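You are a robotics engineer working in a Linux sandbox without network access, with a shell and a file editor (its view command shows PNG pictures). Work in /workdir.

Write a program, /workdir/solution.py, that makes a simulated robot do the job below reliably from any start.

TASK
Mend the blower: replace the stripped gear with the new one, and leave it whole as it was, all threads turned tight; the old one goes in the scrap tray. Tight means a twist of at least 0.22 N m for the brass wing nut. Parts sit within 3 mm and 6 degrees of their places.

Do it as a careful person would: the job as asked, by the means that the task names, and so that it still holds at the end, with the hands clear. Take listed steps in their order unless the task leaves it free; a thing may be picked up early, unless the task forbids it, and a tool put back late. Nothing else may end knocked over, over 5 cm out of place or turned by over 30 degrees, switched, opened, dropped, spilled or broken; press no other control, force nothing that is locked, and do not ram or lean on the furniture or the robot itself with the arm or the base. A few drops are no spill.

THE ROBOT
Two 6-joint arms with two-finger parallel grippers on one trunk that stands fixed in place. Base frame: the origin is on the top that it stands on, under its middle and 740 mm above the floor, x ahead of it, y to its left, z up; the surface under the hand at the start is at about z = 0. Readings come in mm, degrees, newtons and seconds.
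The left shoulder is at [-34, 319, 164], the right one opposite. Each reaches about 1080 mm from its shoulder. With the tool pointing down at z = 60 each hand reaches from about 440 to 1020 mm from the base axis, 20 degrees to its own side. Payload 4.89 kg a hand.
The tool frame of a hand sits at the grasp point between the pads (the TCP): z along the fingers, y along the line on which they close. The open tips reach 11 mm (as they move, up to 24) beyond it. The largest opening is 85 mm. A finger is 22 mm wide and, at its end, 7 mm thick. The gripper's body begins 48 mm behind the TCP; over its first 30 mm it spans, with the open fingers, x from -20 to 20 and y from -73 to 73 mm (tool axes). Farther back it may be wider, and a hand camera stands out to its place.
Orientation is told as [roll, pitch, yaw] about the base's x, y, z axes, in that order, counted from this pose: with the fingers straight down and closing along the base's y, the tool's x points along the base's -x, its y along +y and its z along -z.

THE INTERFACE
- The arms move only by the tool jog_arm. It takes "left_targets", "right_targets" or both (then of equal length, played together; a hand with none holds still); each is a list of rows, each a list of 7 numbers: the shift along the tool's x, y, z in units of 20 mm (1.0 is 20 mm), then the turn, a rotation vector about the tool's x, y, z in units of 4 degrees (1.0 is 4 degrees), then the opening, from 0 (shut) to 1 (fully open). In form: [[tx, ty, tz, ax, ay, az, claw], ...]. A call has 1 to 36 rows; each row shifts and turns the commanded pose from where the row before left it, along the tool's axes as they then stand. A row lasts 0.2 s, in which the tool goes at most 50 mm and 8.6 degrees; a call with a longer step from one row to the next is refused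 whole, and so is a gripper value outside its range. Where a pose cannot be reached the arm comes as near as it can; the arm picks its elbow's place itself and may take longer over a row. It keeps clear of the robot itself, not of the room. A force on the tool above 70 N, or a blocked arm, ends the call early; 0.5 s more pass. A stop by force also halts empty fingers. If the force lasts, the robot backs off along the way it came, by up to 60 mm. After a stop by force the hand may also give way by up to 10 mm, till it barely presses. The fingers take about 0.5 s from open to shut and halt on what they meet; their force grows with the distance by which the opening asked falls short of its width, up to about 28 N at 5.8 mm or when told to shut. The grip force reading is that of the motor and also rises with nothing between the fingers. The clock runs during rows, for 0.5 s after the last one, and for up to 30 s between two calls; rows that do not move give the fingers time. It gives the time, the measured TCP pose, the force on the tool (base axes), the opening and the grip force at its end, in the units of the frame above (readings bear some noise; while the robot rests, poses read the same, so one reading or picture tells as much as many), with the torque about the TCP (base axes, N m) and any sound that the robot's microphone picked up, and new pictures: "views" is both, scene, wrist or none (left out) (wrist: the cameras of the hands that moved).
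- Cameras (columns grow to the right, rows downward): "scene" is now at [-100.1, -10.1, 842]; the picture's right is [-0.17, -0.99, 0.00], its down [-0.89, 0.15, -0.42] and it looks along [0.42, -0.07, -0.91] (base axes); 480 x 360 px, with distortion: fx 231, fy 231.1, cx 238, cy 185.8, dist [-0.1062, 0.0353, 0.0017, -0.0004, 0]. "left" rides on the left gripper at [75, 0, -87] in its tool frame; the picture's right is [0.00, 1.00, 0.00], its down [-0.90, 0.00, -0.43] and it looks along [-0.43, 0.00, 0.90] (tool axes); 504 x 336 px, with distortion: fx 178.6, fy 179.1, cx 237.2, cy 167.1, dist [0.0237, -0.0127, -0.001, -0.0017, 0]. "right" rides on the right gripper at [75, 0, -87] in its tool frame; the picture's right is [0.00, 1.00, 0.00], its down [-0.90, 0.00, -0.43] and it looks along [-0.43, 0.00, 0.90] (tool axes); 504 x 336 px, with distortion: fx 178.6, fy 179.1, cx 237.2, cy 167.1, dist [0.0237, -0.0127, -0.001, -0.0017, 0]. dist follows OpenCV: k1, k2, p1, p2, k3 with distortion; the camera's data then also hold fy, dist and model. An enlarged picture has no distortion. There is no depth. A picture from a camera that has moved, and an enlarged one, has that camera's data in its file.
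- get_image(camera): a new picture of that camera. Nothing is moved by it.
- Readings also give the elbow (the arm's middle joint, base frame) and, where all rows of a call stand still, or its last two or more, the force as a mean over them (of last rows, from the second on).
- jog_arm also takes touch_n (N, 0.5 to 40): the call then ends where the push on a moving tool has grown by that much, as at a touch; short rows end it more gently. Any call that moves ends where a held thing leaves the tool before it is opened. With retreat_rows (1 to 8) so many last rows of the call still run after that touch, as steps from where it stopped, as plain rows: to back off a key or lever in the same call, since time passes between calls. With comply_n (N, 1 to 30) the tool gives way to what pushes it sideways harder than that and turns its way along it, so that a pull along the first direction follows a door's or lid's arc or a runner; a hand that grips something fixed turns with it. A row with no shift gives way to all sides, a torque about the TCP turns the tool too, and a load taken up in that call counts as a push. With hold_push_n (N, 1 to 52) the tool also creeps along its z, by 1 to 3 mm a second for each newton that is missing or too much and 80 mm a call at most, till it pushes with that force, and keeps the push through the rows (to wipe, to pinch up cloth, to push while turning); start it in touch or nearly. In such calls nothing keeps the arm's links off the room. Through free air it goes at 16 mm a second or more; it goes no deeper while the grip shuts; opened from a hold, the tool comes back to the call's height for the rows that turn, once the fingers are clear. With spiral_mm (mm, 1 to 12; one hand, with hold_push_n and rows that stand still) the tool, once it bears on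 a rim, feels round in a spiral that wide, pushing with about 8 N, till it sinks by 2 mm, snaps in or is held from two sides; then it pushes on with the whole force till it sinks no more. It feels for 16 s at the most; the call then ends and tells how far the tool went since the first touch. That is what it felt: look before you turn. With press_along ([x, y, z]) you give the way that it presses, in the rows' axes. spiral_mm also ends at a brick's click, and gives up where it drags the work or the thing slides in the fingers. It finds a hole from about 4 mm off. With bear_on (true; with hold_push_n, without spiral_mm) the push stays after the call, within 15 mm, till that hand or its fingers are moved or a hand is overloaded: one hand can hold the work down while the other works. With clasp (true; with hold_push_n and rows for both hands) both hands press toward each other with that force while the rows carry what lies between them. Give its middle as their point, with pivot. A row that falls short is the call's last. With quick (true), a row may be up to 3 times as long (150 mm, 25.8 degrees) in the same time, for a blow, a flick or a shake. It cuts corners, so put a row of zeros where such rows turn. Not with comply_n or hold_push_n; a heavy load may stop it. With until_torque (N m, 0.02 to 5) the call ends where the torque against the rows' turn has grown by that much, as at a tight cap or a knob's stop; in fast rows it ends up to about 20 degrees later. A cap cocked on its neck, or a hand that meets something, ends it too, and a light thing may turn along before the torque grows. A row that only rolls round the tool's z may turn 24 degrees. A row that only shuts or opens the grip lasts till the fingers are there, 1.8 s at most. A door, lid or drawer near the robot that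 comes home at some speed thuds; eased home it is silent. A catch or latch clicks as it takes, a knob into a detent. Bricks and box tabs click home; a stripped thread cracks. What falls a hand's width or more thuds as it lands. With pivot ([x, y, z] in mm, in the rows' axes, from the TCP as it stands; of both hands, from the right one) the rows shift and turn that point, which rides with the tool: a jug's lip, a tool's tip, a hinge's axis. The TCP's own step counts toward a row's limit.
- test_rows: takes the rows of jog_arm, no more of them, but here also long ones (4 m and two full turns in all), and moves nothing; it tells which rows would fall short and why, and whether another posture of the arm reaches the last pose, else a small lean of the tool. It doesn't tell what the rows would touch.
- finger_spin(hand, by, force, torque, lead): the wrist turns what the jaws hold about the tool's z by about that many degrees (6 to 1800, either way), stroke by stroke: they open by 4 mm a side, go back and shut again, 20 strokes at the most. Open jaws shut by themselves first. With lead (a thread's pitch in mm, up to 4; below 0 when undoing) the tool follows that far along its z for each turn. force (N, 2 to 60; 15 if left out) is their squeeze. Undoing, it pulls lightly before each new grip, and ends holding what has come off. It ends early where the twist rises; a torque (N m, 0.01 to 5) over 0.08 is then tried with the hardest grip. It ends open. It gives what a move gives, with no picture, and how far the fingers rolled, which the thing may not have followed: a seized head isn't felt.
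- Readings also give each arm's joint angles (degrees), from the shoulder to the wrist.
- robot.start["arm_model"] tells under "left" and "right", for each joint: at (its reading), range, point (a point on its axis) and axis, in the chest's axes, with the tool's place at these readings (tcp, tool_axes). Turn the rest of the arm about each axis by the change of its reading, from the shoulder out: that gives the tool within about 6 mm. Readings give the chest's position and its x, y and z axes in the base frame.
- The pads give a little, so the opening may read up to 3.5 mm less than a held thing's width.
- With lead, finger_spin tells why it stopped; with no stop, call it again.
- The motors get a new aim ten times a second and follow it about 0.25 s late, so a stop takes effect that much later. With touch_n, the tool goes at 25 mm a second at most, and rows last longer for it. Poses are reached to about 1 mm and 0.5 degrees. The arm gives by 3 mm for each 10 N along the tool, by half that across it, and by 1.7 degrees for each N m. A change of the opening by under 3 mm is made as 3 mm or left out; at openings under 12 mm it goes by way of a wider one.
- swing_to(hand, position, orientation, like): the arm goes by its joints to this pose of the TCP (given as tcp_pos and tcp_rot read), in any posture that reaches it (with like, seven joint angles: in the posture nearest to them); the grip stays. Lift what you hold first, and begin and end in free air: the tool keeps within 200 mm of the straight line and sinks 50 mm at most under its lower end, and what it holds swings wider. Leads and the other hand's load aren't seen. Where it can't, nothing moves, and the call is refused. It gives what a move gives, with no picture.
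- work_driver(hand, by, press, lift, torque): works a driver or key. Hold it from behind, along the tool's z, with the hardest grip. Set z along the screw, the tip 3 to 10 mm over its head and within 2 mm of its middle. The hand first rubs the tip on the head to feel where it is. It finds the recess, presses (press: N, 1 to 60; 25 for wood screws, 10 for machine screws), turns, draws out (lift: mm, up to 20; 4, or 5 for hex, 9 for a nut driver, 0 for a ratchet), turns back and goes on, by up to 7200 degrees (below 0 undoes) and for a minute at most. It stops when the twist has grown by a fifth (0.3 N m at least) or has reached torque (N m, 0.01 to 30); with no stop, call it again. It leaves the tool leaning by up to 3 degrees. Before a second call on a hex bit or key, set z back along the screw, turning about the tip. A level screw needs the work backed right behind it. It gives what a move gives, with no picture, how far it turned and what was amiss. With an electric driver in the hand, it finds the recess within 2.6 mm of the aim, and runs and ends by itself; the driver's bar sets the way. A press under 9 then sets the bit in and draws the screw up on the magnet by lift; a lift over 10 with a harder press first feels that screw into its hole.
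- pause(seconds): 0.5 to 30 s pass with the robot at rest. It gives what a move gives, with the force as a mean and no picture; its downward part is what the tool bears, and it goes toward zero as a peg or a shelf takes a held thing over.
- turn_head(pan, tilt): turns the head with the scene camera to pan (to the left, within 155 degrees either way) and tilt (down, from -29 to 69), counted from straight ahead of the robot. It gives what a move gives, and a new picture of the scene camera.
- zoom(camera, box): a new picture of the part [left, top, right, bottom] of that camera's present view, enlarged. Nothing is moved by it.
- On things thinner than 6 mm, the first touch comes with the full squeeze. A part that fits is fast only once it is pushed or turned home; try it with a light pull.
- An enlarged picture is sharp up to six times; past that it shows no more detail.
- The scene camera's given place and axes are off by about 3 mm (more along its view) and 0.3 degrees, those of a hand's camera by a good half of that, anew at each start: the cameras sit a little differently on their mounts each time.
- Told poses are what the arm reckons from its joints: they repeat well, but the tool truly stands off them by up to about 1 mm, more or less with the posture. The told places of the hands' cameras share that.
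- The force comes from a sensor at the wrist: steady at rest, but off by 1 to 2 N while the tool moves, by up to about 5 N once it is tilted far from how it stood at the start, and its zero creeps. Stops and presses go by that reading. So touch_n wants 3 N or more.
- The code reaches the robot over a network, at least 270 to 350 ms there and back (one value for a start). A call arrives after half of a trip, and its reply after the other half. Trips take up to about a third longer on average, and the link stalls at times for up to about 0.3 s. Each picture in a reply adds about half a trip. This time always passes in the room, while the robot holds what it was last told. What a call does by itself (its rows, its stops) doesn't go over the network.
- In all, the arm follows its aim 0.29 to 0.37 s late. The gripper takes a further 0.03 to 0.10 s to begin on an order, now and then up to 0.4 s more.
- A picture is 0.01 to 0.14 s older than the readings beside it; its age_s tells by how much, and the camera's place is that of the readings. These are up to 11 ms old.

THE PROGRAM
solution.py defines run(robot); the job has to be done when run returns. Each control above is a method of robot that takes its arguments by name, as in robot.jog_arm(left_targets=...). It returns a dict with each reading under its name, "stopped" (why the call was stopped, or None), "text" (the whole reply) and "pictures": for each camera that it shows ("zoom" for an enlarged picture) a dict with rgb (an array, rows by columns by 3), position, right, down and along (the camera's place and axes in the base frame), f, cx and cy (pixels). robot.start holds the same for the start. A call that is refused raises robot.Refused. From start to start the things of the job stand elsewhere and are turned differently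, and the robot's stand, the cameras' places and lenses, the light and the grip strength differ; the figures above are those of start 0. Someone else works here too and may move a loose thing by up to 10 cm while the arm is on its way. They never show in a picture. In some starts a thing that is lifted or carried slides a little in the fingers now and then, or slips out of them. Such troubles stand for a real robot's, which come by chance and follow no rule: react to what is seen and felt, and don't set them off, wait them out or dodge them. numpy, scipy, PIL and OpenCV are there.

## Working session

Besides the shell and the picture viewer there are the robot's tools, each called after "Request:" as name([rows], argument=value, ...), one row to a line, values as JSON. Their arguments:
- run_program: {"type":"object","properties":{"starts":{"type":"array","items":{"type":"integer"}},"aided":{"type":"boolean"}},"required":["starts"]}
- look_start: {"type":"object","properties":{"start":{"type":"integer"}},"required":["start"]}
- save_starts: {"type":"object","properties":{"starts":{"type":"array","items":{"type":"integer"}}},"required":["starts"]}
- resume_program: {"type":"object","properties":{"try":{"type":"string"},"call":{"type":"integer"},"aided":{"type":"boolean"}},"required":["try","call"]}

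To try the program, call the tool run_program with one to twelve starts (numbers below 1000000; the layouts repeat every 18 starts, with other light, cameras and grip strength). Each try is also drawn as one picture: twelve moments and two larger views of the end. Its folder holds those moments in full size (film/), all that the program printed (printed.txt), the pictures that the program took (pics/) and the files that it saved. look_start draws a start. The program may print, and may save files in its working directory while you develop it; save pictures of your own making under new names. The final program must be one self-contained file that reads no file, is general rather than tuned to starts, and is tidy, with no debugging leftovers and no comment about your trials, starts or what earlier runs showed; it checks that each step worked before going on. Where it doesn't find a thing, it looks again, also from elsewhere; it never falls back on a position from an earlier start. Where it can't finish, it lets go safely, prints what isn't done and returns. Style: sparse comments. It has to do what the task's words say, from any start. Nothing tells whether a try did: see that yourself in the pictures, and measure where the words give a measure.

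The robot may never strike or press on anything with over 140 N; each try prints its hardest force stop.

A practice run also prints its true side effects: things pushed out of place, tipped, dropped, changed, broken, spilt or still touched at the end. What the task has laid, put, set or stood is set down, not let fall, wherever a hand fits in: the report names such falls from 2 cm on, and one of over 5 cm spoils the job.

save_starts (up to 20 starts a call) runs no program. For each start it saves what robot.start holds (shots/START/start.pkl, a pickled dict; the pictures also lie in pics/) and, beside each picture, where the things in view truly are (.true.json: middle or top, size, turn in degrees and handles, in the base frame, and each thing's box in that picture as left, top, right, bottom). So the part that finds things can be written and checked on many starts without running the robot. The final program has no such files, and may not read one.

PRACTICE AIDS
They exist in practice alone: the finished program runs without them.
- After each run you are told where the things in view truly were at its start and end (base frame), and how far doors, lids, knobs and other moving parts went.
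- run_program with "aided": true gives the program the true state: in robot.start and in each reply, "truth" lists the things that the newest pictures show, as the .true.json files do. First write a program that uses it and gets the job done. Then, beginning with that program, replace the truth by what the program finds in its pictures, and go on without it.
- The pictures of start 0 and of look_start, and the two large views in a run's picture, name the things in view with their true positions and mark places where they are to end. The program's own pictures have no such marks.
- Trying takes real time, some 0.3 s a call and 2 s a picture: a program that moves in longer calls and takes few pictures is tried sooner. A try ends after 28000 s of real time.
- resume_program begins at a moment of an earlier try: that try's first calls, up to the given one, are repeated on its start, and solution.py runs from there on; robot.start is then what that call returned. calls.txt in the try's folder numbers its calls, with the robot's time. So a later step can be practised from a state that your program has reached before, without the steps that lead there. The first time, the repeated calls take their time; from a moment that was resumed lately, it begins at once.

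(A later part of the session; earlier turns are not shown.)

View /tmp/m.png

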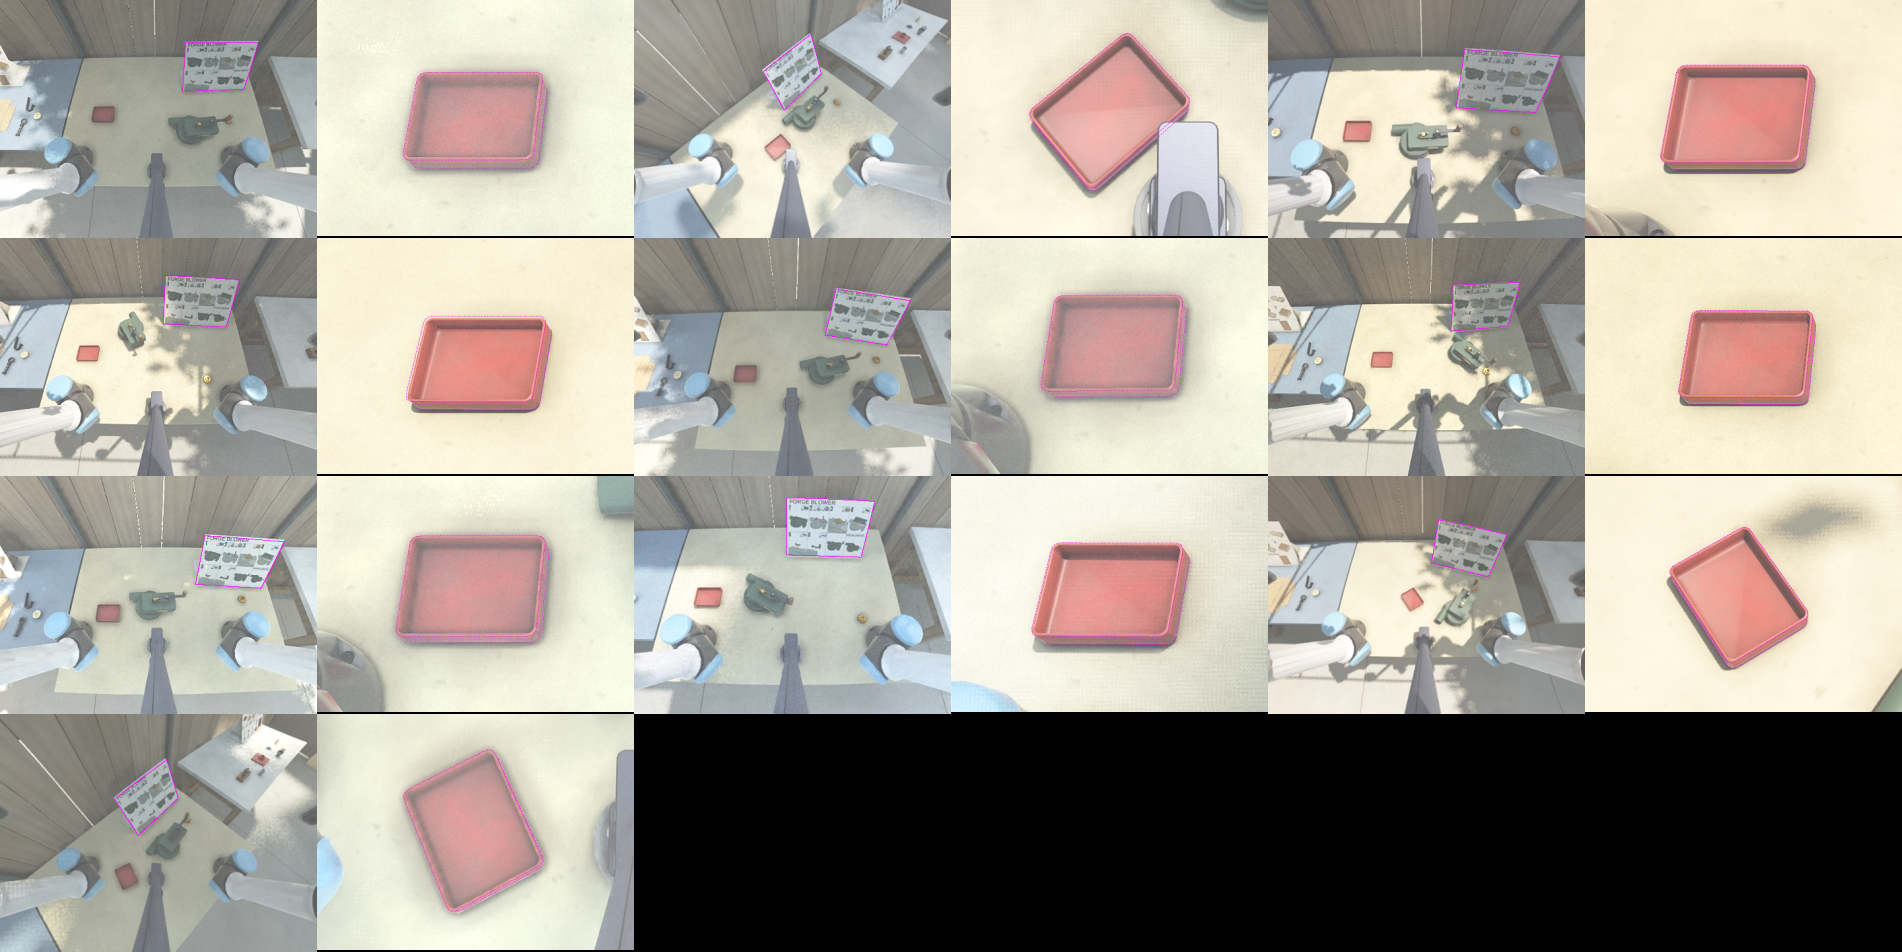

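```bash
cd /workdir; ls; ls src dev runs | head -100; wc -l src/*.py; cat src/a_geometry.py src/b_shapes.py src/c_parts.py
```

```text
dev
pics
runs
shots
solution.py
src
start0
dev:
base.py
build.py
fit_gear.py
fit_open.py
fit_top.py
harness.py
lay.pkl
lib.py
maps.py
mont.py
shapefit.py
t_col.py
t_col2.py
t_find.py
t_fing.py
t_kin.py
t_leaf.py
t_survey.py
teeth.py
tools.py
x_survey.py
xopen.pkl
xtop.pkl

runs:
002_start3
003_start8
004_start8
005_start8
006_start8
007_start4
008_start8
011_start54
011_start55
011_start57
011_start60
011_start61
011_start63
011_start64
011_start65
011_start67
011_start70
011_start71

src:
a_geometry.py
b_shapes.py
c_parts.py
d_kinematics.py
e_vision.py
e_wtable.py
f_arm.py
   70 src/a_geometry.py
  103 src/b_shapes.py
  159 src/c_parts.py
   77 src/d_kinematics.py
  177 src/e_vision.py
   69 src/e_wtable.py
  120 src/f_arm.py
  775 total
"""Replace the stripped gear of the forge blower and put the blower together again."""
import itertools
import re

import cv2
import numpy as np
from scipy.spatial import ConvexHull
from scipy.spatial.transform import Rotation

# ---------------------------------------------------------------- frames (mm, degrees)

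UP = np.array([0.0, 0.0, 1.0])
FLIP = np.diag([-1.0, 1.0, -1.0, 1.0])


def frame(x=0.0, y=0.0, z=0.0, yaw=0.0, pitch=0.0, roll=0.0):
    angles = np.radians([yaw, pitch, roll])
    (cy, cp, cr), (sy, sp, sr) = np.cos(angles), np.sin(angles)
    return np.array([[cy * cp, cy * sp * sr - sy * cr, cy * sp * cr + sy * sr, x],
                     [sy * cp, sy * sp * sr + cy * cr, sy * sp * cr - cy * sr, y],
                     [-sp, cp * sr, cp * cr, z],
                     [0, 0, 0, 1]])


def inv(T):
    out = np.eye(4)
    out[:3, :3] = T[:3, :3].T
    out[:3, 3] = -T[:3, :3].T @ T[:3, 3]
    return out


def apply(T, points):
    return np.asarray(points, float) @ T[:3, :3].T + T[:3, 3]


def nudged(T, step):
    """T shifted (mm) and turned (rotation vector, degrees) in its own axes."""
    D = np.eye(4)
    D[:3, :3] = Rotation.from_rotvec(step[3:], degrees=True).as_matrix()
    D[:3, 3] = step[:3]
    return T @ D


def step_between(A, B):
    D = inv(A) @ B
    return np.r_[D[:3, 3], Rotation.from_matrix(D[:3, :3]).as_rotvec(degrees=True)]


def raised(T, dz):
    return frame(z=dz) @ T


def yaw_of(T):
    return float(np.degrees(np.arctan2(T[1, 0], T[0, 0])))


def tilt_of(T):
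    return float(np.degrees(np.arccos(np.clip(T[2, 2], -1, 1))))


def wrap(angle, period=360.0):
    return (angle + period / 2) % period - period / 2


def norm(v):
    return float(np.linalg.norm(v))


def unit(v):
    return v / np.maximum(np.linalg.norm(v, axis=-1, keepdims=True), 1e-9)


# ---------------------------------------------------------------- shapes

def ring(r, z, x=0.0, y=0.0, n=24):
    a = np.arange(n) * 2 * np.pi / n
    return np.c_[x + r * np.cos(a), y + r * np.sin(a), np.full(n, float(z))]


def outline(x0, x1, y0, y1, z, r=0.0):
    """A rectangle with rounded corners."""
    points = []
    for k, (x, y) in enumerate([(x1 - r, y1 - r), (x0 + r, y1 - r), (x0 + r, y0 + r), (x1 - r, y0 + r)]):
        for a in np.radians(90 * k + (np.linspace(0, 90, 5) if r else np.zeros(1))):
            points.append([x + r * np.cos(a), y + r * np.sin(a), z])
    return np.array(points)


class Shape:
    """Convex solids and drawn lines, with the edges that a camera can see of them."""

    def __init__(self):
        self.edges = np.zeros((0, 13))
        self.solids = []
        self.corners = np.zeros((0, 3))

    def _edges(self, a, b, n1, n2, crease):
        rows = np.c_[a, b, np.broadcast_to(n1, a.shape), np.broadcast_to(n2, a.shape), np.broadcast_to(crease, len(a))]
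        self.edges = np.vstack([self.edges, rows])

    def solid(self, low, high, foot=True, top=True, sides=True):
        low, high = np.array(low, float), np.array(high, float)
        middle = (low.mean(0) + high.mean(0)) / 2
        low2, high2 = np.roll(low, -1, 0), np.roll(high, -1, 0)
        walls = unit(np.cross(low2 - low + high2 - high, high - low))
        walls *= np.sign(np.sum(walls * (low - middle), 1))[:, None]
        planes = [np.c_[walls, np.sum(walls * low, 1)]]
        for rim, rim2, drawn in ((low, low2, foot), (high, high2, top)):
            cap = unit(np.cross(rim, rim2).sum(0))
            cap *= np.sign(cap @ (rim[0] - middle))
            planes.append([[*cap, cap @ rim[0]]])
            if drawn is not None:
                self._edges(rim, rim2, walls, cap, drawn)
        if sides:
            before = np.roll(walls, 1, 0)
            self._edges(low, high, walls, before, np.sum(walls * before, 1) < 0.8)
        self.solids.append(np.vstack(planes))
        self.corners = np.vstack([self.corners, low, high])
        return self

    def box(self, x0, x1, y0, y1, z0, z1, r=0.0, **drawn):
        return self.solid(outline(x0, x1, y0, y1, z0, r), outline(x0, x1, y0, y1, z1, r), **drawn)

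    def round(self, r0, z0, r1, z1, x=0.0, y=0.0, **drawn):
        return self.solid(ring(r0, z0, x, y), ring(r1, z1, x, y), **drawn)

    def line(self, points, normal=UP, closed=True):
        points = np.array(points, float)
        ends = np.roll(points, -1, 0)
        n = len(points) - (not closed)
        self._edges(points[:n], ends[:n], np.array(normal, float), np.array(normal, float), True)
        self.corners = np.vstack([self.corners, points])
        return self

    def add(self, other, T=np.eye(4), drawn=True):
        R = T[:3, :3]
        if drawn:
            e = other.edges
            self._edges(apply(T, e[:, :3]), apply(T, e[:, 3:6]), e[:, 6:9] @ R.T, e[:, 9:12] @ R.T, e[:, 12])
        for planes in other.solids:
            normals = planes[:, :3] @ R.T
            self.solids.append(np.c_[normals, planes[:, 3] + normals @ T[:3, 3]])
        self.corners = np.vstack([self.corners, apply(T, other.corners)])
        return self

    def hides(self, points, eye, grown=-0.25):
        hidden = np.zeros(len(points), bool)
        rays = eye - points
        for planes in self.solids:
            depth = planes[:, 3] + grown - points @ planes[:, :3].T
            slope = rays @ planes[:, :3].T
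            t = depth / np.where(np.abs(slope) < 1e-9, 1e-9, slope)
            enter = np.where(slope <= -1e-9, t, 0).max(1)
            leave = np.where(slope > -1e-9, t, 1).min(1)
            hidden |= np.maximum(enter, 0) < np.minimum(leave, 1)
        return hidden

    def seen_from(self, eye, count):
        """About so many points on the edges that are in sight, and their directions."""
        e = self.edges
        to_eye = unit(eye - (e[:, :3] + e[:, 3:6]) / 2)
        f1, f2 = np.sum(e[:, 6:9] * to_eye, 1), np.sum(e[:, 9:12] * to_eye, 1)
        keep = (f1 * f2 < 0) | ((e[:, 12] > 0) & (np.maximum(f1, f2) > 0.05))
        a, d = e[keep, :3], e[keep, 3:6] - e[keep, :3]
        if not keep.any():
            return a, d
        length = np.linalg.norm(np.cross(d, to_eye[keep]), axis=1)
        run = np.r_[0, np.cumsum(length)]
        at = (np.arange(count) + 0.5) / count * run[-1]
        k = np.clip(np.searchsorted(run, at) - 1, 0, len(a) - 1)
        points = a[k] + d[k] * ((at - run[k]) / length[k])[:, None]
        shown = ~self.hides(points, eye)
        return points[shown], unit(d[k])[shown]


# ---------------------------------------------------------------- the things of the job
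# The blower's frame stands on the table under the stud, with x toward the crank's shaft.

SHAFT, PINION = 57.5, -37.5


def toothed(count, disc, tip, z0, z1, half):
    shape = Shape().round(disc, z0, disc, z1, foot=False, sides=False)
    side = np.array([[disc - 0.3, half], [tip - 2.2, 0.85 * half], [tip, 0.45]])
    plan = np.vstack([side * [1, -1], side[::-1]])
    tooth = Shape().solid(np.c_[plan, np.full(6, z0)], np.c_[plan, np.full(6, z1 - 1.2)], foot=False)
    for k in range(count):
        shape.add(tooth, frame(yaw=360 / count * k))
    return shape


def gear_shape():
    return toothed(18, 19.65, 24.73, 1, 12, 1.7).round(12.03, 12, 12.03, 25).line(ring(5.1, 25))


def cover_shape():
    shape = Shape().box(-66, 106, -48, 48, 0, 4, 9, foot=False).box(-16.9, 72.6, -12.9, 12.9, 4, 20, 6.7)
    return shape.line(ring(4.6, 20)).line(ring(7.5, 20, SHAFT))


def nut_shape():
    x, z = np.array([[7, 2.5], [17.2, 6.2], [19.95, 12.7], [19.95, 21.2], [13.9, 21.2], [7, 13.6]]).T
    wing = Shape().solid(np.c_[x, np.full(6, -2.3), z], np.c_[x, np.full(6, 2.3), z])
    return Shape().round(9.7, 0, 7.57, 12.4).line(ring(4.2, 12.4)).add(wing).add(wing, frame(yaw=180))


def crank_shape():
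    shape = Shape().box(-9.9, 9.9, -9.9, 9.9, 0, 17.65, 3.9).line(outline(-5.1, 5.1, -5.1, 5.1, 17.65))
    shape.box(9, 91.3, -6.8, 6.8, 8.85, 13.1)
    return shape.round(9.7, 13.1, 11.3, 53, 83.4, top=False).round(11.3, 53, 8.1, 62, 83.4, foot=None)


def walls(x0, x1, y0, y1, z0, z1, thick):
    shape = Shape().box(x0, x0 + thick, y0 + 4, y1 - 4, z0, z1).box(x1 - thick, x1, y0 + 4, y1 - 4, z0, z1)
    return shape.box(x0 + 4, x1 - 4, y0, y0 + thick, z0, z1).box(x0 + 4, x1 - 4, y1 - thick, y1, z0, z1)


def tray_shape():
    shape = Shape().add(walls(-63.5, 63.5, -48.5, 48.5, 0, 22.5, 3).box(-62, 62, -47, 47, 0, 3), drawn=False)
    return shape.line(outline(-65, 65, -50, 50, 23.2, 8)).line(outline(-64, 64, -49, 49, 1, 8))


def leaflet_shape():
    face = np.array([[0, -210, 1], [0, 210, 1], [134, 210, 265], [134, -210, 265]])
    return Shape().line(face, normal=(-0.89, 0, 0.45))


def housing_shape(covered):
    shape = Shape().box(SHAFT - 4.46, SHAFT + 4.46, -4.46, 4.46, 124.6, 139.5, foot=None, top=False)
    shape.line(outline(SHAFT - 3.15, SHAFT + 3.15, -3.15, 3.15, 140.7)).round(6.9, 75, 6.9, 124.6, SHAFT, foot=None)
    shape.round(4, 53, 4, 114.5, foot=None, top=False).line(ring(3.15, 116))
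    if not covered:
        shape.add(walls(-65, 105, -47, 47, 52, 81, 5), drawn=False).line(outline(-64.9, 104.9, -47.3, 47.3, 82, 8.2))
        shape.round(12.2, 66, 12.2, 75.2, SHAFT).round(9.05, 66, 9.05, 79, PINION).line(ring(4.4, 79, PINION))
    return shape


def fan_shape():
    mouth = ring(23, 0)[:, [2, 0, 1]] + [-143, 64.4, 23.3]
    shape = Shape().round(71, 0, 71, 45, -33.6, -3.3, foot=False, top=False, sides=False)
    return shape.solid(mouth, mouth + [103, 0, 0], top=None)


def fingertip(gap):
    """How far the tips reach beyond the TCP."""
    return 11 + 57.15 * (np.sqrt(1 - ((gap / 2 - 5.2) / 57.15) ** 2) - 0.757)


def gripper_shape(gap):
    """What the gripper hides from its camera, in the tool's frame."""
    tip = fingertip(gap)
    finger = Shape().box(-11, 11, gap / 2, gap / 2 + 7, tip - 38, tip)
    finger.solid(outline(-8, 8, gap / 2 + 5, gap / 2 + 14, tip - 15), outline(-14, 14, gap / 2 + 2, gap / 2 + 24, tip - 44))
    finger.solid(outline(-14, 14, gap / 2 + 2, gap / 2 + 30, tip - 42), outline(-20, 20, 5, 73, -70))
    return Shape().box(-38, 38, -42, 42, -140, -62).add(finger).add(finger, frame(yaw=180))


class Thing:
    """Something that stands on the table; boxes (x0, x1, y0, y1, z0, z1) enclose it."""

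    def __init__(self, name, shape, boxes, period=360):
        self.name, self.shape, self.period = name, shape, period
        self.boxes = np.array(boxes, float)
        self.rest = np.eye(4)
        self.pose = None

    def distance(self, balls):
        local = apply(inv(self.pose), balls[:, :3])[:, None]
        outside = np.maximum(self.boxes[:, 0::2] - local, local - self.boxes[:, 1::2])
        return float((np.linalg.norm(np.maximum(outside, 0), axis=2).min(1) - balls[:, 3]).min())

    def corners(self):
        return np.array([c for box in self.boxes for c in itertools.product(box[:2], box[2:4], box[4:])])

    def middle(self):
        corners = self.corners()
        return (corners.min(0) + corners.max(0)) / 2


class Part(Thing):
    """A part of the blower: where it sits, how far it is drawn off, and where it is gripped."""

    def __init__(self, name, shape, boxes, period, seat, draw, grip, width, opening, turns, balls, rest=np.eye(4)):
        super().__init__(name, shape, boxes, period)
        self.seat, self.draw, self.rest = seat, draw, rest
        self.grip, self.width, self.opening, self.turns, self.balls = grip, width, opening, turns, balls

    def grasp(self, turn, lean=0.0):
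        """The tool's pose in the part's frame."""
        tips = raised(frame(*self.grip, yaw=turn, pitch=lean), 11 * abs(np.sin(np.radians(lean))))
        return tips @ FLIP @ frame(z=-fingertip(self.width))


def chain(a, b, radius, n):
    """Balls (x, y, z, r) in a row, standing for something long."""
    return np.c_[np.linspace(a, b, n), np.full(n, float(radius))]


def make_leaflet():
    return Thing('leaflet', leaflet_shape(), [[z / 2, 195, -210, 210, 0, z + 45] for z in range(0, 225, 44)])


def make_tray():
    return Thing('scrap tray', tray_shape(), [[-65, 65, -50, 50, 0, 24]], 180)


def make_housing():
    return Thing('blower', None, [[-105, 38, -75, 90, 0, 46], [-143, -40, 41, 88, 0, 47], [-66, 106, -48, 48, 0, 83],
                                  [-4, 4, -4, 4, 0, 116], [50, 65, -7, 7, 0, 141]])


def make_gear(name):
    return Part(name, gear_shape(), [[-23, 23, -23, 23, 0, 25]], 20, seat=frame(z=54), draw=62, grip=(0, 0, 14),
                width=24, opening=42, turns=range(0, 360, 20), balls=np.c_[ring(14, 12, n=6), np.full(6, 12)])


def make_cover():
    balls = np.vstack([chain([-52, y, 8], [92, y, 8], 18, 6) for y in (-32, 32)])
    return Part('cover', cover_shape(), [[-66, 106, -48, 48, 0, 4], [-17, 73, -13, 13, 4, 20]], 360, seat=frame(z=82),
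                draw=59, grip=(24, 0, 6.5), width=26, opening=47, turns=(0, 180), balls=balls)


def make_nut():
    return Part('wing nut', nut_shape(), [[-21, 21, -9, 9, 0, 21]], 180, seat=frame(z=102), draw=14, grip=(0, 0, 4.5),
                width=41.6, opening=60, turns=(90, 270), balls=chain([-12, 0, 11], [12, 0, 11], 11, 2))


def make_crank():
    balls = np.vstack([chain([0, 0, 11], [84, 0, 11], 12, 6), chain([84, 0, 30], [84, 0, 52], 13, 2)])
    return Part('crank', crank_shape(), [[-10, 92, -10, 10, 0, 18], [72, 95, -12, 12, 0, 62]], 360,
                seat=frame(SHAFT, 0, 124.7), draw=16, grip=(0, 0, 2.5), width=19.9, opening=44, turns=(0, 180),
                balls=balls, rest=frame(z=0.8, pitch=5.3))
```

```bash
cd /workdir; cat src/d_kinematics.py src/e_vision.py src/e_wtable.py src/f_arm.py
```

```text
# ---------------------------------------------------------------- the arms' geometry

UPPER, FORE, WRIST, ASIDE, TOOL = 425.0, 392.0, 100.0, 134.0, 242.1
JOINTS = np.array([[-165, 165], [-90, 107], [20, 161], [-60, 265], [-172, 172]])
MAST = np.vstack([chain([0, 0, 0], [0, 0, 170], 48, 4), chain([-25, 0, 200], [-190, 0, 850], 35, 12),
                  chain([-110, -30, 850], [-110, 30, 850], 60, 2)])
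HAND = np.vstack([chain([0, -42, -64], [0, 42, -64], 30, 3), chain([0, 0, -100], [0, 0, -262], 45, 5),
                  [[78, 0, -98, 30]]])


def finger_balls(gap):
    return np.array([[x, side * (gap / 2 + y), z, r] for side in (-1, 1)
                     for x, y, z, r in ((-6, 3.5, 17, 6), (6, 3.5, 17, 6), (0, 4, 0, 12), (0, 10, -25, 16))])


class Linkage:
    """One arm in its elbow-up posture. The left arm is the mirror image of the right."""

    def __init__(self, base):
        self.base = np.array(base, float)
        self.side = -np.sign(base[1])
        self.mirror = np.diag([1.0, self.side, 1.0, 1.0])
        self.foot = chain([*base[:2], 20], self.base, 72, 4)

    def local(self, T):
        return self.mirror @ frame(*-self.base) @ T @ self.mirror

    def polar(self, T):
        """Swing of the arm, the wrist's distance and height, the tool's lean (2) and its roll."""
        L = self.local(T)
        centre = L[:3, 3] - TOOL * L[:3, 2]
        radius = max(np.hypot(*centre[:2]), ASIDE + 1e-3)
        swing = wrap(np.degrees(np.arctan2(centre[1], centre[0]) - np.arcsin(ASIDE / radius)))
        R = (frame(yaw=-swing) @ L @ FLIP)[:3, :3]
        sideways, forward, turn = Rotation.from_matrix(R).as_euler('XYZ', degrees=True)[[0, 1, 2]]
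        return np.array([swing, np.sqrt(radius ** 2 - ASIDE ** 2), centre[2], sideways, forward, -turn])

    def pose(self, polar):
        swing, out, height, sideways, forward, roll = polar
        lean = frame(roll=sideways) @ frame(pitch=forward) @ frame(yaw=-roll)
        L = frame(yaw=swing) @ frame(out, ASIDE, height) @ lean @ FLIP @ frame(z=TOOL)
        return frame(*self.base) @ self.mirror @ L @ self.mirror

    def links(self, polar):
        """Balls round the links from the shoulder to the wrist, or None out of reach."""
        swing, out, height, sideways, forward, roll = polar
        down = -(frame(roll=sideways) @ frame(pitch=forward))[:3, 2]
        ahead = unit(np.cross(down, [0, 1, 0]))
        centre = np.array([out, ASIDE, height])
        wrist = centre - WRIST * ahead
        span = np.hypot(wrist[0], wrist[2])
        bend = (span ** 2 - UPPER ** 2 - FORE ** 2) / (2 * UPPER * FORE)
        if abs(bend) >= 1:
            return None
        bend = np.arccos(bend)
        rise = np.arctan2(wrist[0], wrist[2]) - np.arctan2(FORE * np.sin(bend), UPPER + FORE * np.cos(bend))
        angles = np.r_[swing, np.degrees([rise, bend, rise + bend + np.arctan2(ahead[2], ahead[0])]), roll]
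        if np.any(angles < JOINTS[:, 0]) or np.any(angles > JOINTS[:, 1]):
            return None
        elbow, y = UPPER * np.array([np.sin(rise), 0, np.cos(rise)]), np.array([0, 1.0, 0])
        wrist = wrist * [1, 0, 1]
        balls = np.vstack([chain(60 * y, 152 * y, 62, 3), chain(138 * y, elbow + 138 * y, 54, 8)[1:],
                           chain(elbow + 150 * y, elbow, 60, 3), chain(elbow, wrist, 42, 9)[1:],
                           chain(wrist + 45 * y, wrist + ASIDE * y, 44, 2),
                           chain(wrist + ASIDE * y - 18 * ahead, centre, 44, 3)])
        balls[:, :3] = apply(frame(*self.base) @ self.mirror @ frame(yaw=swing), balls[:, :3])
        return balls


def carried(T, balls):
    return np.c_[apply(T, balls[:, :3]), balls[:, 3]]


def room_between(a, b):
    return float((np.linalg.norm(a[:, None, :3] - b[None, :, :3], axis=2) - a[:, None, 3] - b[None, :, 3]).min())


# ---------------------------------------------------------------- finding shapes in pictures

class Picture:
    """A picture with its camera. mount is the camera's correction, shared by all its pictures."""

    def __init__(self, data, mount=np.zeros(6), screen=None):
        self.rgb, self.mount, self.screen = data['rgb'], mount, screen
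        self.told = frame(*data['position'])
        self.told[:3, :3] = Rotation.from_matrix(np.c_[data['right'], data['down'], data['along']]).as_matrix()
        self.focal = np.array([data['f'], data.get('fy', data['f'])])
        self.centre = np.array([data['cx'], data['cy']])
        self.lens = data.get('dist', [0] * 5)
        self.size = np.array(self.rgb.shape[1::-1])
        log = np.log(self.rgb.astype(np.float32) + 15)
        layers = [log.mean(2), 1.5 * (log[..., 0] - log[..., 1]), 1.2 * (log[..., 2] - log[..., 1])]
        self.layers = cv2.GaussianBlur(np.dstack(layers), (0, 0), 0.9)

    @property
    def eye(self):
        return nudged(self.told, self.mount)

    def pixels(self, points, eye=None):
        local = apply(inv(self.eye if eye is None else eye), points)
        x, y = (np.clip(local[..., k] / np.maximum(local[..., 2], 1.0), -2.0, 2.0) for k in (0, 1))
        k1, k2, p1, p2 = self.lens[:4]
        r2 = x * x + y * y
        radial = 1 + k1 * r2 + k2 * r2 * r2
        bent = np.stack([x * radial + 2 * p1 * x * y + p2 * (r2 + 2 * x * x),
                         y * radial + p1 * (r2 + 2 * y * y) + 2 * p2 * x * y], -1)
        return bent * self.focal + self.centre

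    def shows(self, pixels, border=4):
        return np.all((pixels > border) & (pixels < self.size - 1 - border), axis=-1)

    def scale(self, point):
        """Pixels to a millimetre there."""
        return self.focal[0] / max(apply(inv(self.eye), point)[2], 1.0)

    def trace(self, shape, pose, count, screened=True):
        """Points (in the shape's frame) on the edges in sight, with their pixels and the edges' normals."""
        eye = self.eye[:3, 3]
        points, along = shape.seen_from(apply(inv(pose), eye), count)
        pixels = self.pixels(apply(pose, points))
        tangent = unit(self.pixels(apply(pose, points + 0.1 * along)) - pixels)
        keep = np.ones(len(points), bool)
        if screened:
            keep = self.shows(pixels)
            if self.screen is not None:
                keep &= ~self.screen.hides(apply(pose, points), eye, grown=1.2)
        return points[keep], pixels[keep], tangent[keep] @ [[0, -1], [1, 0]]

    def crossings(self, pixels, normals, reach):
        """Where edges lie along the normals, and how plain they are (0 to 1)."""
        steps = np.arange(-reach - 2, reach + 3)
        line = pixels[:, None] + normals[:, None] * steps[None, :, None]
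        profile = 0
        for aside in (-2, 0, 2):
            at = (line + aside * (normals @ [[0, 1], [-1, 0]])[:, None]).astype(np.float32)
            profile = profile + cv2.remap(self.layers, at, None, cv2.INTER_LINEAR, borderMode=cv2.BORDER_REPLICATE)
        slope = np.linalg.norm(profile[:, 2:] - profile[:, :-2], axis=2) / 6
        a, b, c = slope[:, :-2], slope[:, 1:-1], slope[:, 2:]
        peak = (b > a) & (b >= c)
        return steps[2:-2] + peak * 0.5 * (a - c) / np.minimum(a - 2 * b + c, -1e-9), peak * plainness(b)

    def edge_maps(self, spread):
        """For each of eight directions, how much nearer an edge is than in the surroundings."""
        dx, dy = (cv2.Sobel(self.layers, cv2.CV_32F, *order, ksize=3) / 8 for order in ((1, 0), (0, 1)))
        xx, yy, xy = (dx * dx).sum(2), (dy * dy).sum(2), (dx * dy).sum(2)
        angle, slope = 0.5 * np.arctan2(2 * xy, xx - yy), np.sqrt(xx + yy)
        u, v = np.meshgrid(*(np.arange(n, dtype=np.float32) for n in self.size))
        edge = plainness(slope)
        for side in (-1, 1):
            edge *= slope >= cv2.remap(slope, u + side * np.cos(angle), v + side * np.sin(angle), cv2.INTER_LINEAR)
        maps = []
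        for k in range(8):
            one = (edge * np.cos(angle - k * np.pi / 8) ** 12).astype(np.float32)
            near = np.minimum(cv2.GaussianBlur(one, (0, 0), spread) * 2.5 * spread, 1)
            maps.append(near - 0.7 * cv2.GaussianBlur(near, (0, 0), 3 * spread + 4))
        return np.array(maps)


def plainness(slope):
    return slope ** 2 / (slope ** 2 + 0.015 ** 2) * np.minimum(1, (slope / 0.06) ** 0.3)


def evidence(picture, shape, pose):
    """The share of the shape's edges that the picture shows at this pose, beyond what chance gives."""
    _, pixels, normals = picture.trace(shape, pose, 400)
    if len(pixels) < 40:
        return 0.0
    slack = max(1.0, 0.3 * picture.scale(apply(pose, shape.corners.mean(0))))
    offsets, weights = picture.crossings(pixels, normals, int(9 * slack))
    hits = [(weights * np.exp(-0.5 * (offsets / slack - k) ** 2)).max(1).mean() for k in (0, -7, -4, 4, 7)]
    return float(hits[0] - np.mean(hits[1:]))


def fit(views, pose, doubt, start=2.0, about=np.eye(4), mount_doubt=None):
    """Lay the shapes' edges onto those in the pictures; views are pairs of a picture and a shape.

    doubt: how far (3 mm, 3 degrees) the pose may be off, along the axes of about (in the shape's frame).
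    start: how far (mm) the edges may be off at first. With mount_doubt the camera's mount is found too.
    """
    spread = np.r_[doubt, mount_doubt if mount_doubt is not None else []]
    mount, first = views[0][0].mount, views[0][0].mount.copy()
    prior, x = np.diag(1 / spread ** 2), np.zeros(len(spread))

    def placed(values):
        return nudged(pose @ about, values[:6]) @ inv(about)

    def project(picture, points, values):
        eye = nudged(picture.told, first + values[6:]) if mount_doubt is not None else None
        return picture.pixels(apply(placed(values), points), eye)

    scale = np.mean([p.scale(apply(pose, s.corners.mean(0))) for p, s in views])
    last = max(1.1, 0.22 * scale)
    for slack in np.r_[np.geomspace(np.clip(start * scale, 2 * last, 14), last, 7), last]:
        slopes, offsets, weights = [], [], []
        for picture, shape in views:
            points, pixels, normals = picture.trace(shape, placed(x), 450)
            if len(points) < 10:
                continue
            moved = [project(picture, points, x + 0.01 * e) - pixels for e in np.eye(len(x))]
            slopes.append(np.sum(np.array(moved) * normals, 2).T / 0.01)
            offset, weight = picture.crossings(pixels, normals, int(3 * slack) + 1)
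            offsets.append(offset)
            weights.append(weight)
        if not slopes:
            break
        J, offsets, weights = np.vstack(slopes), np.vstack(offsets), np.vstack(weights)
        step = np.zeros(len(x))
        for _ in range(6):
            share = weights * np.exp(-0.5 * ((offsets - (J @ step)[:, None]) / slack) ** 2)
            total = share.sum(1)
            aim = (share * offsets).sum(1) / np.maximum(total, 1e-9)
            JW = J.T * (total / (total + 0.15) * np.minimum(share.max(1) + 0.2, 1)) / (4 * slack ** 2)
            step = np.linalg.solve(JW @ J + prior, JW @ aim - prior @ x)
        x = x + step
        if mount_doubt is not None:
            mount[:] = first + x[6:]
    return placed(x)


ON_TABLE = np.array([8, 8, 0.3, 0.1, 0.1, 10])


def grid(centre, reach, step):
    axis = np.arange(-int(reach / step), int(reach / step) + 1) * step
    spots = np.stack(np.meshgrid(axis, axis), -1).reshape(-1, 2)
    return spots[np.linalg.norm(spots, axis=1) <= reach + 1e-6] + np.asarray(centre)[:2]


def search(picture, shape, spots, step, yaws, rest=np.eye(4), tries=4):
    """The pose on the table that the picture bears out best, and its evidence."""
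    middle = np.r_[spots.mean(0), shape.corners[:, 2].mean()]
    maps = picture.edge_maps(max(1.2, 0.6 * step * picture.scale(middle)))
    shifts = np.c_[spots, np.zeros(len(spots))]
    patch = np.unique(np.round((spots - middle[:2]) / 90), axis=0, return_inverse=True)[1].ravel()
    scores = np.zeros((len(yaws), len(spots)))
    for (i, yaw), k in itertools.product(enumerate(yaws), range(patch.max() + 1)):
        centre = shifts[patch == k].mean(0)
        pose = frame(*centre, yaw) @ rest
        points, _, normals = picture.trace(shape, pose, 160, screened=False)
        pixels = picture.pixels(apply(pose, points) - centre + shifts[patch == k][:, None])
        inside = picture.shows(pixels, 1)
        u, v = (np.round(pixels).astype(int) * inside[..., None]).transpose(2, 0, 1)
        turn = np.round(np.arctan2(normals[:, 1], normals[:, 0]) / np.pi * 8).astype(int) % 8
        scores[i, patch == k] = (maps[turn, v, u] * inside).sum(1) / max(len(points), 1)
    found = []
    for _ in range(tries):
        i, k = np.unravel_index(scores.argmax(), scores.shape)
        pose = fit([(picture, shape)], frame(*spots[k], 0, yaws[i]) @ rest, ON_TABLE, 0.7 * step, about=inv(rest))
        found.append((evidence(picture, shape, pose), pose))
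        alike = np.abs(wrap(np.asarray(yaws) - yaws[i])) < 15
        scores[np.ix_(alike, np.linalg.norm(spots - spots[k], axis=1) < 2.5 * step)] = -1
    return max(found, key=lambda f: f[0])[::-1]


# ---------------------------------------------------------------- the table

CELL = 4.0
CELLS = np.stack(np.meshgrid(np.arange(-260, 900, CELL), np.arange(-860, 860, CELL), indexing='ij'), -1)
MIDDLE = (np.abs(CELLS[..., 0] - 250) < 180) & (np.abs(CELLS[..., 1]) < 480)


def disc(radius):
    return cv2.getStructuringElement(cv2.MORPH_ELLIPSE, (2 * int(radius / CELL) + 1,) * 2)


def cell_of(points):
    index = np.round((np.asarray(points)[..., :2] - CELLS[0, 0]) / CELL).astype(int)
    return tuple(np.moveaxis(np.clip(index, 0, np.array(CELLS.shape[:2]) - 1), -1, 0))


def tints(picture, z):
    """The picture laid over the table's cells, as masks for the colours that matter."""
    pixels = picture.pixels(np.dstack([CELLS, np.full(CELLS.shape[:2], z)]))
    rgb = cv2.remap(cv2.GaussianBlur(picture.rgb.astype(np.float32), (0, 0), 0.7), pixels.astype(np.float32), None,
                    cv2.INTER_LINEAR)
    seen = picture.shows(pixels, 1)
    red, green, blue = np.log(cv2.GaussianBlur(rgb, (0, 0), 0.8) + 3).transpose(2, 0, 1)
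    # Sun and shade change the warmth of a colour, but hardly its leaning to green.
    warmth, greenness = red - blue, green - 0.52 * red - 0.48 * blue
    usual = seen & MIDDLE if np.sum(seen & MIDDLE) > 500 else seen
    shade = np.percentile(warmth[usual], 25)
    greenness -= np.median(greenness[usual])
    glare = (rgb.max(2) > 240) & (green - blue > 0.02)
    return {'table': seen & ((cv2.GaussianBlur(greenness, (0, 0), 1.3) > -0.02) & (warmth > -0.2) | glare),
            'green': seen & (greenness > 0.012) & (red - green < shade / 2 - 0.11) & (warmth > -0.22),
            'red': seen & (greenness < -0.18) & (warmth > 0.2),
            'gold': seen & (greenness > -0.07) & (warmth > np.median(warmth[usual]) + 0.28)}


def patches(mask, least):
    """The cells of each patch with at least that area (mm2), the largest first."""
    count, labels, stats, _ = cv2.connectedComponentsWithStats(cv2.morphologyEx(np.uint8(mask), cv2.MORPH_CLOSE, disc(8)))
    areas = stats[:, cv2.CC_STAT_AREA] * CELL ** 2
    return [labels == k for k in sorted(range(1, count), key=lambda k: -areas[k]) if areas[k] >= least]


class Table:
    """Where the table is seen to be, and where the hands may go low."""

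    def __init__(self, picture, robot_balls):
        top = patches(cv2.morphologyEx(np.uint8(tints(picture, 0)['table']), cv2.MORPH_OPEN, disc(26)), 0)[0]
        for hole in patches(~top, 0):
            top |= hole & (hole.sum() * CELL ** 2 < 30000)
        eye, hidden = picture.eye[:3, 3], np.zeros(top.shape, np.uint8)
        for *centre, radius in robot_balls[robot_balls[:, 2] < 450]:
            grown = eye[2] / (eye[2] - centre[2])
            cv2.circle(hidden, [int(k) for k in cell_of(eye + (centre - eye) * grown)[::-1]],
                       int((radius + 30) * grown / CELL), 1, -1)
        self.top = top
        self.inside = self.depth(top)
        self.open = self.depth(cv2.morphologyEx(np.uint8(top) | hidden, cv2.MORPH_CLOSE, disc(40)) > 0)

    @staticmethod
    def depth(mask):
        inner, outer = (cv2.distanceTransform(np.uint8(m), cv2.DIST_L2, 5) for m in (mask, ~mask))
        return (inner - outer) * CELL

    def room(self, balls):
        """Anything not seen to be table may stand as high as a leaflet."""
        aside = self.open[cell_of(balls)] - balls[:, 3] + 20
        return float(np.maximum(aside, balls[:, 2] - balls[:, 3] - 275).min())


# ---------------------------------------------------------------- talking to the robot

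class Stuck(Exception):
    """A step can't be done as planned."""


class Link:
    """Makes the robot's calls and keeps the newest readings."""

    def __init__(self, robot):
        self.robot, self.readings = robot, robot.start

    def __call__(self, control, **arguments):
        try:
            reply = getattr(self.robot, control)(**arguments)
        except self.robot.Refused as refusal:
            raise Stuck(f'{control} was refused: {refusal}')
        if 'left_tcp_pos' in reply:
            self.readings = reply
        return reply

    def zoom(self, camera, whole, points, margin, screen=None):
        """An enlarged picture of the points, given the camera's whole view."""
        pixels = whole.pixels(points)
        pad = margin * whole.scale(np.mean(points, axis=0))
        low, high = np.clip(pixels.min(0) - pad, 0, whole.size), np.clip(pixels.max(0) + pad, 0, whole.size)
        size = whole.size * np.clip(np.max((high - low) / whole.size), 1 / 6, 0.8)
        corner = np.clip((low + high - size) / 2, 0, whole.size - size)
        reply = self('zoom', camera=camera, box=[int(v) for v in (*corner, *(corner + size))])
        return Picture(reply['pictures']['zoom'], whole.mount, screen)


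class Arm(Linkage):
    PARK = np.array([45.0, 100, 763, 0, 0, 0])

    def __init__(self, name, link):
        start = link.readings
        super().__init__(np.add(start['arm_model'][name]['point'][0], start['chest position']))
        self.name, self.link = name, link
        self.opening = 85.0
        self.held, self.hold = None, None
        self.camera = Picture(start['pictures'][name], np.zeros(6))
        self.bracket = inv(self.at) @ self.camera.told
        self.views = []

    def reading(self, what):
        return np.array(self.link.readings[f'{self.name}_{what}'], float)

    @property
    def at(self):
        return frame(*self.reading('tcp_pos'), *self.reading('tcp_rot')[::-1]) @ FLIP

    @property
    def gap(self):
        return float(self.reading('finger_gap'))

    @property
    def parked(self):
        return norm(self.polar(self.at)[:3] - self.PARK[:3]) < 15

    def row(self, step=np.zeros(6)):
        return [*(float(v) for v in np.asarray(step) / [20, 20, 20, 4, 4, 4]), self.opening / 85]

    def steps(self, way, pace, turn=8.0):
        """Poses along a way (of polar places), at most pace mm and turn degrees apart."""
        poses = [self.pose(way[0])]
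        for a, b in zip(way, way[1:]):
            probe = [self.pose(a + (b - a) * t) for t in np.linspace(0, 1, 9)]
            moves = np.array([step_between(p, q) for p, q in zip(probe, probe[1:])])
            longest = np.linalg.norm(moves.reshape(-1, 2, 3), axis=2).max(0) * 8
            count = int(np.ceil(max(longest[0] / pace, longest[1] / turn) - 1e-3))
            poses += [self.pose(a + (b - a) * (k + 1) / count) for k in range(count)]
        return poses

    def rows(self, way, pace, turn=8.0):
        poses = self.steps(way, pace, turn)
        return [self.row(step_between(a, b)) for a, b in zip(poses, poses[1:])] or [self.row()]

    def jog(self, rows, **options):
        """Run the rows; tells why they stopped early, if they did."""
        for first in range(0, len(rows), 36):
            reply = self.link('jog_arm', **{f'{self.name}_targets': rows[first:first + 36]}, **options)
            if reply['stopped']:
                return reply['stopped']
            if 'out of reach' in reply['text']:
                raise Stuck(f'the {self.name} hand fell short')
        return None

    def can(self, way):
        for pace in (60, 120, 240):
            rows = self.rows(way, pace, pace / 4)
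            if len(rows) <= 36:
                return 'fall short' not in self.link('test_rows', **{f'{self.name}_targets': rows})['text']
        return False

    def move(self, *goals, pace=30.0, turn=6.0, **options):
        return self.jog(self.rows([self.polar(T) for T in (self.at, *goals)], pace, turn), **options)

    def settle(self, goal, within=0.35):
        for _ in range(3):
            off = step_between(self.at, goal)
            if norm(off[:3]) < within and norm(off[3:]) < within:
                break
            self.move(goal, pace=max(1.0, norm(off[:3]) / 5), turn=max(1.0, norm(off[3:]) / 5))

    def grip(self, opening):
        self.opening = opening
        self.jog([self.row()])

    def rest(self):
        """The force on the tool, standing still."""
        self.jog([self.row()] * 2)
        return self.reading('ft_force')

    def look(self, points, margin):
        self.camera.told = self.at @ self.bracket
        screen = Shape().add(gripper_shape(self.gap), self.at)
        return self.link.zoom(self.name, self.camera, points, margin, screen)
```

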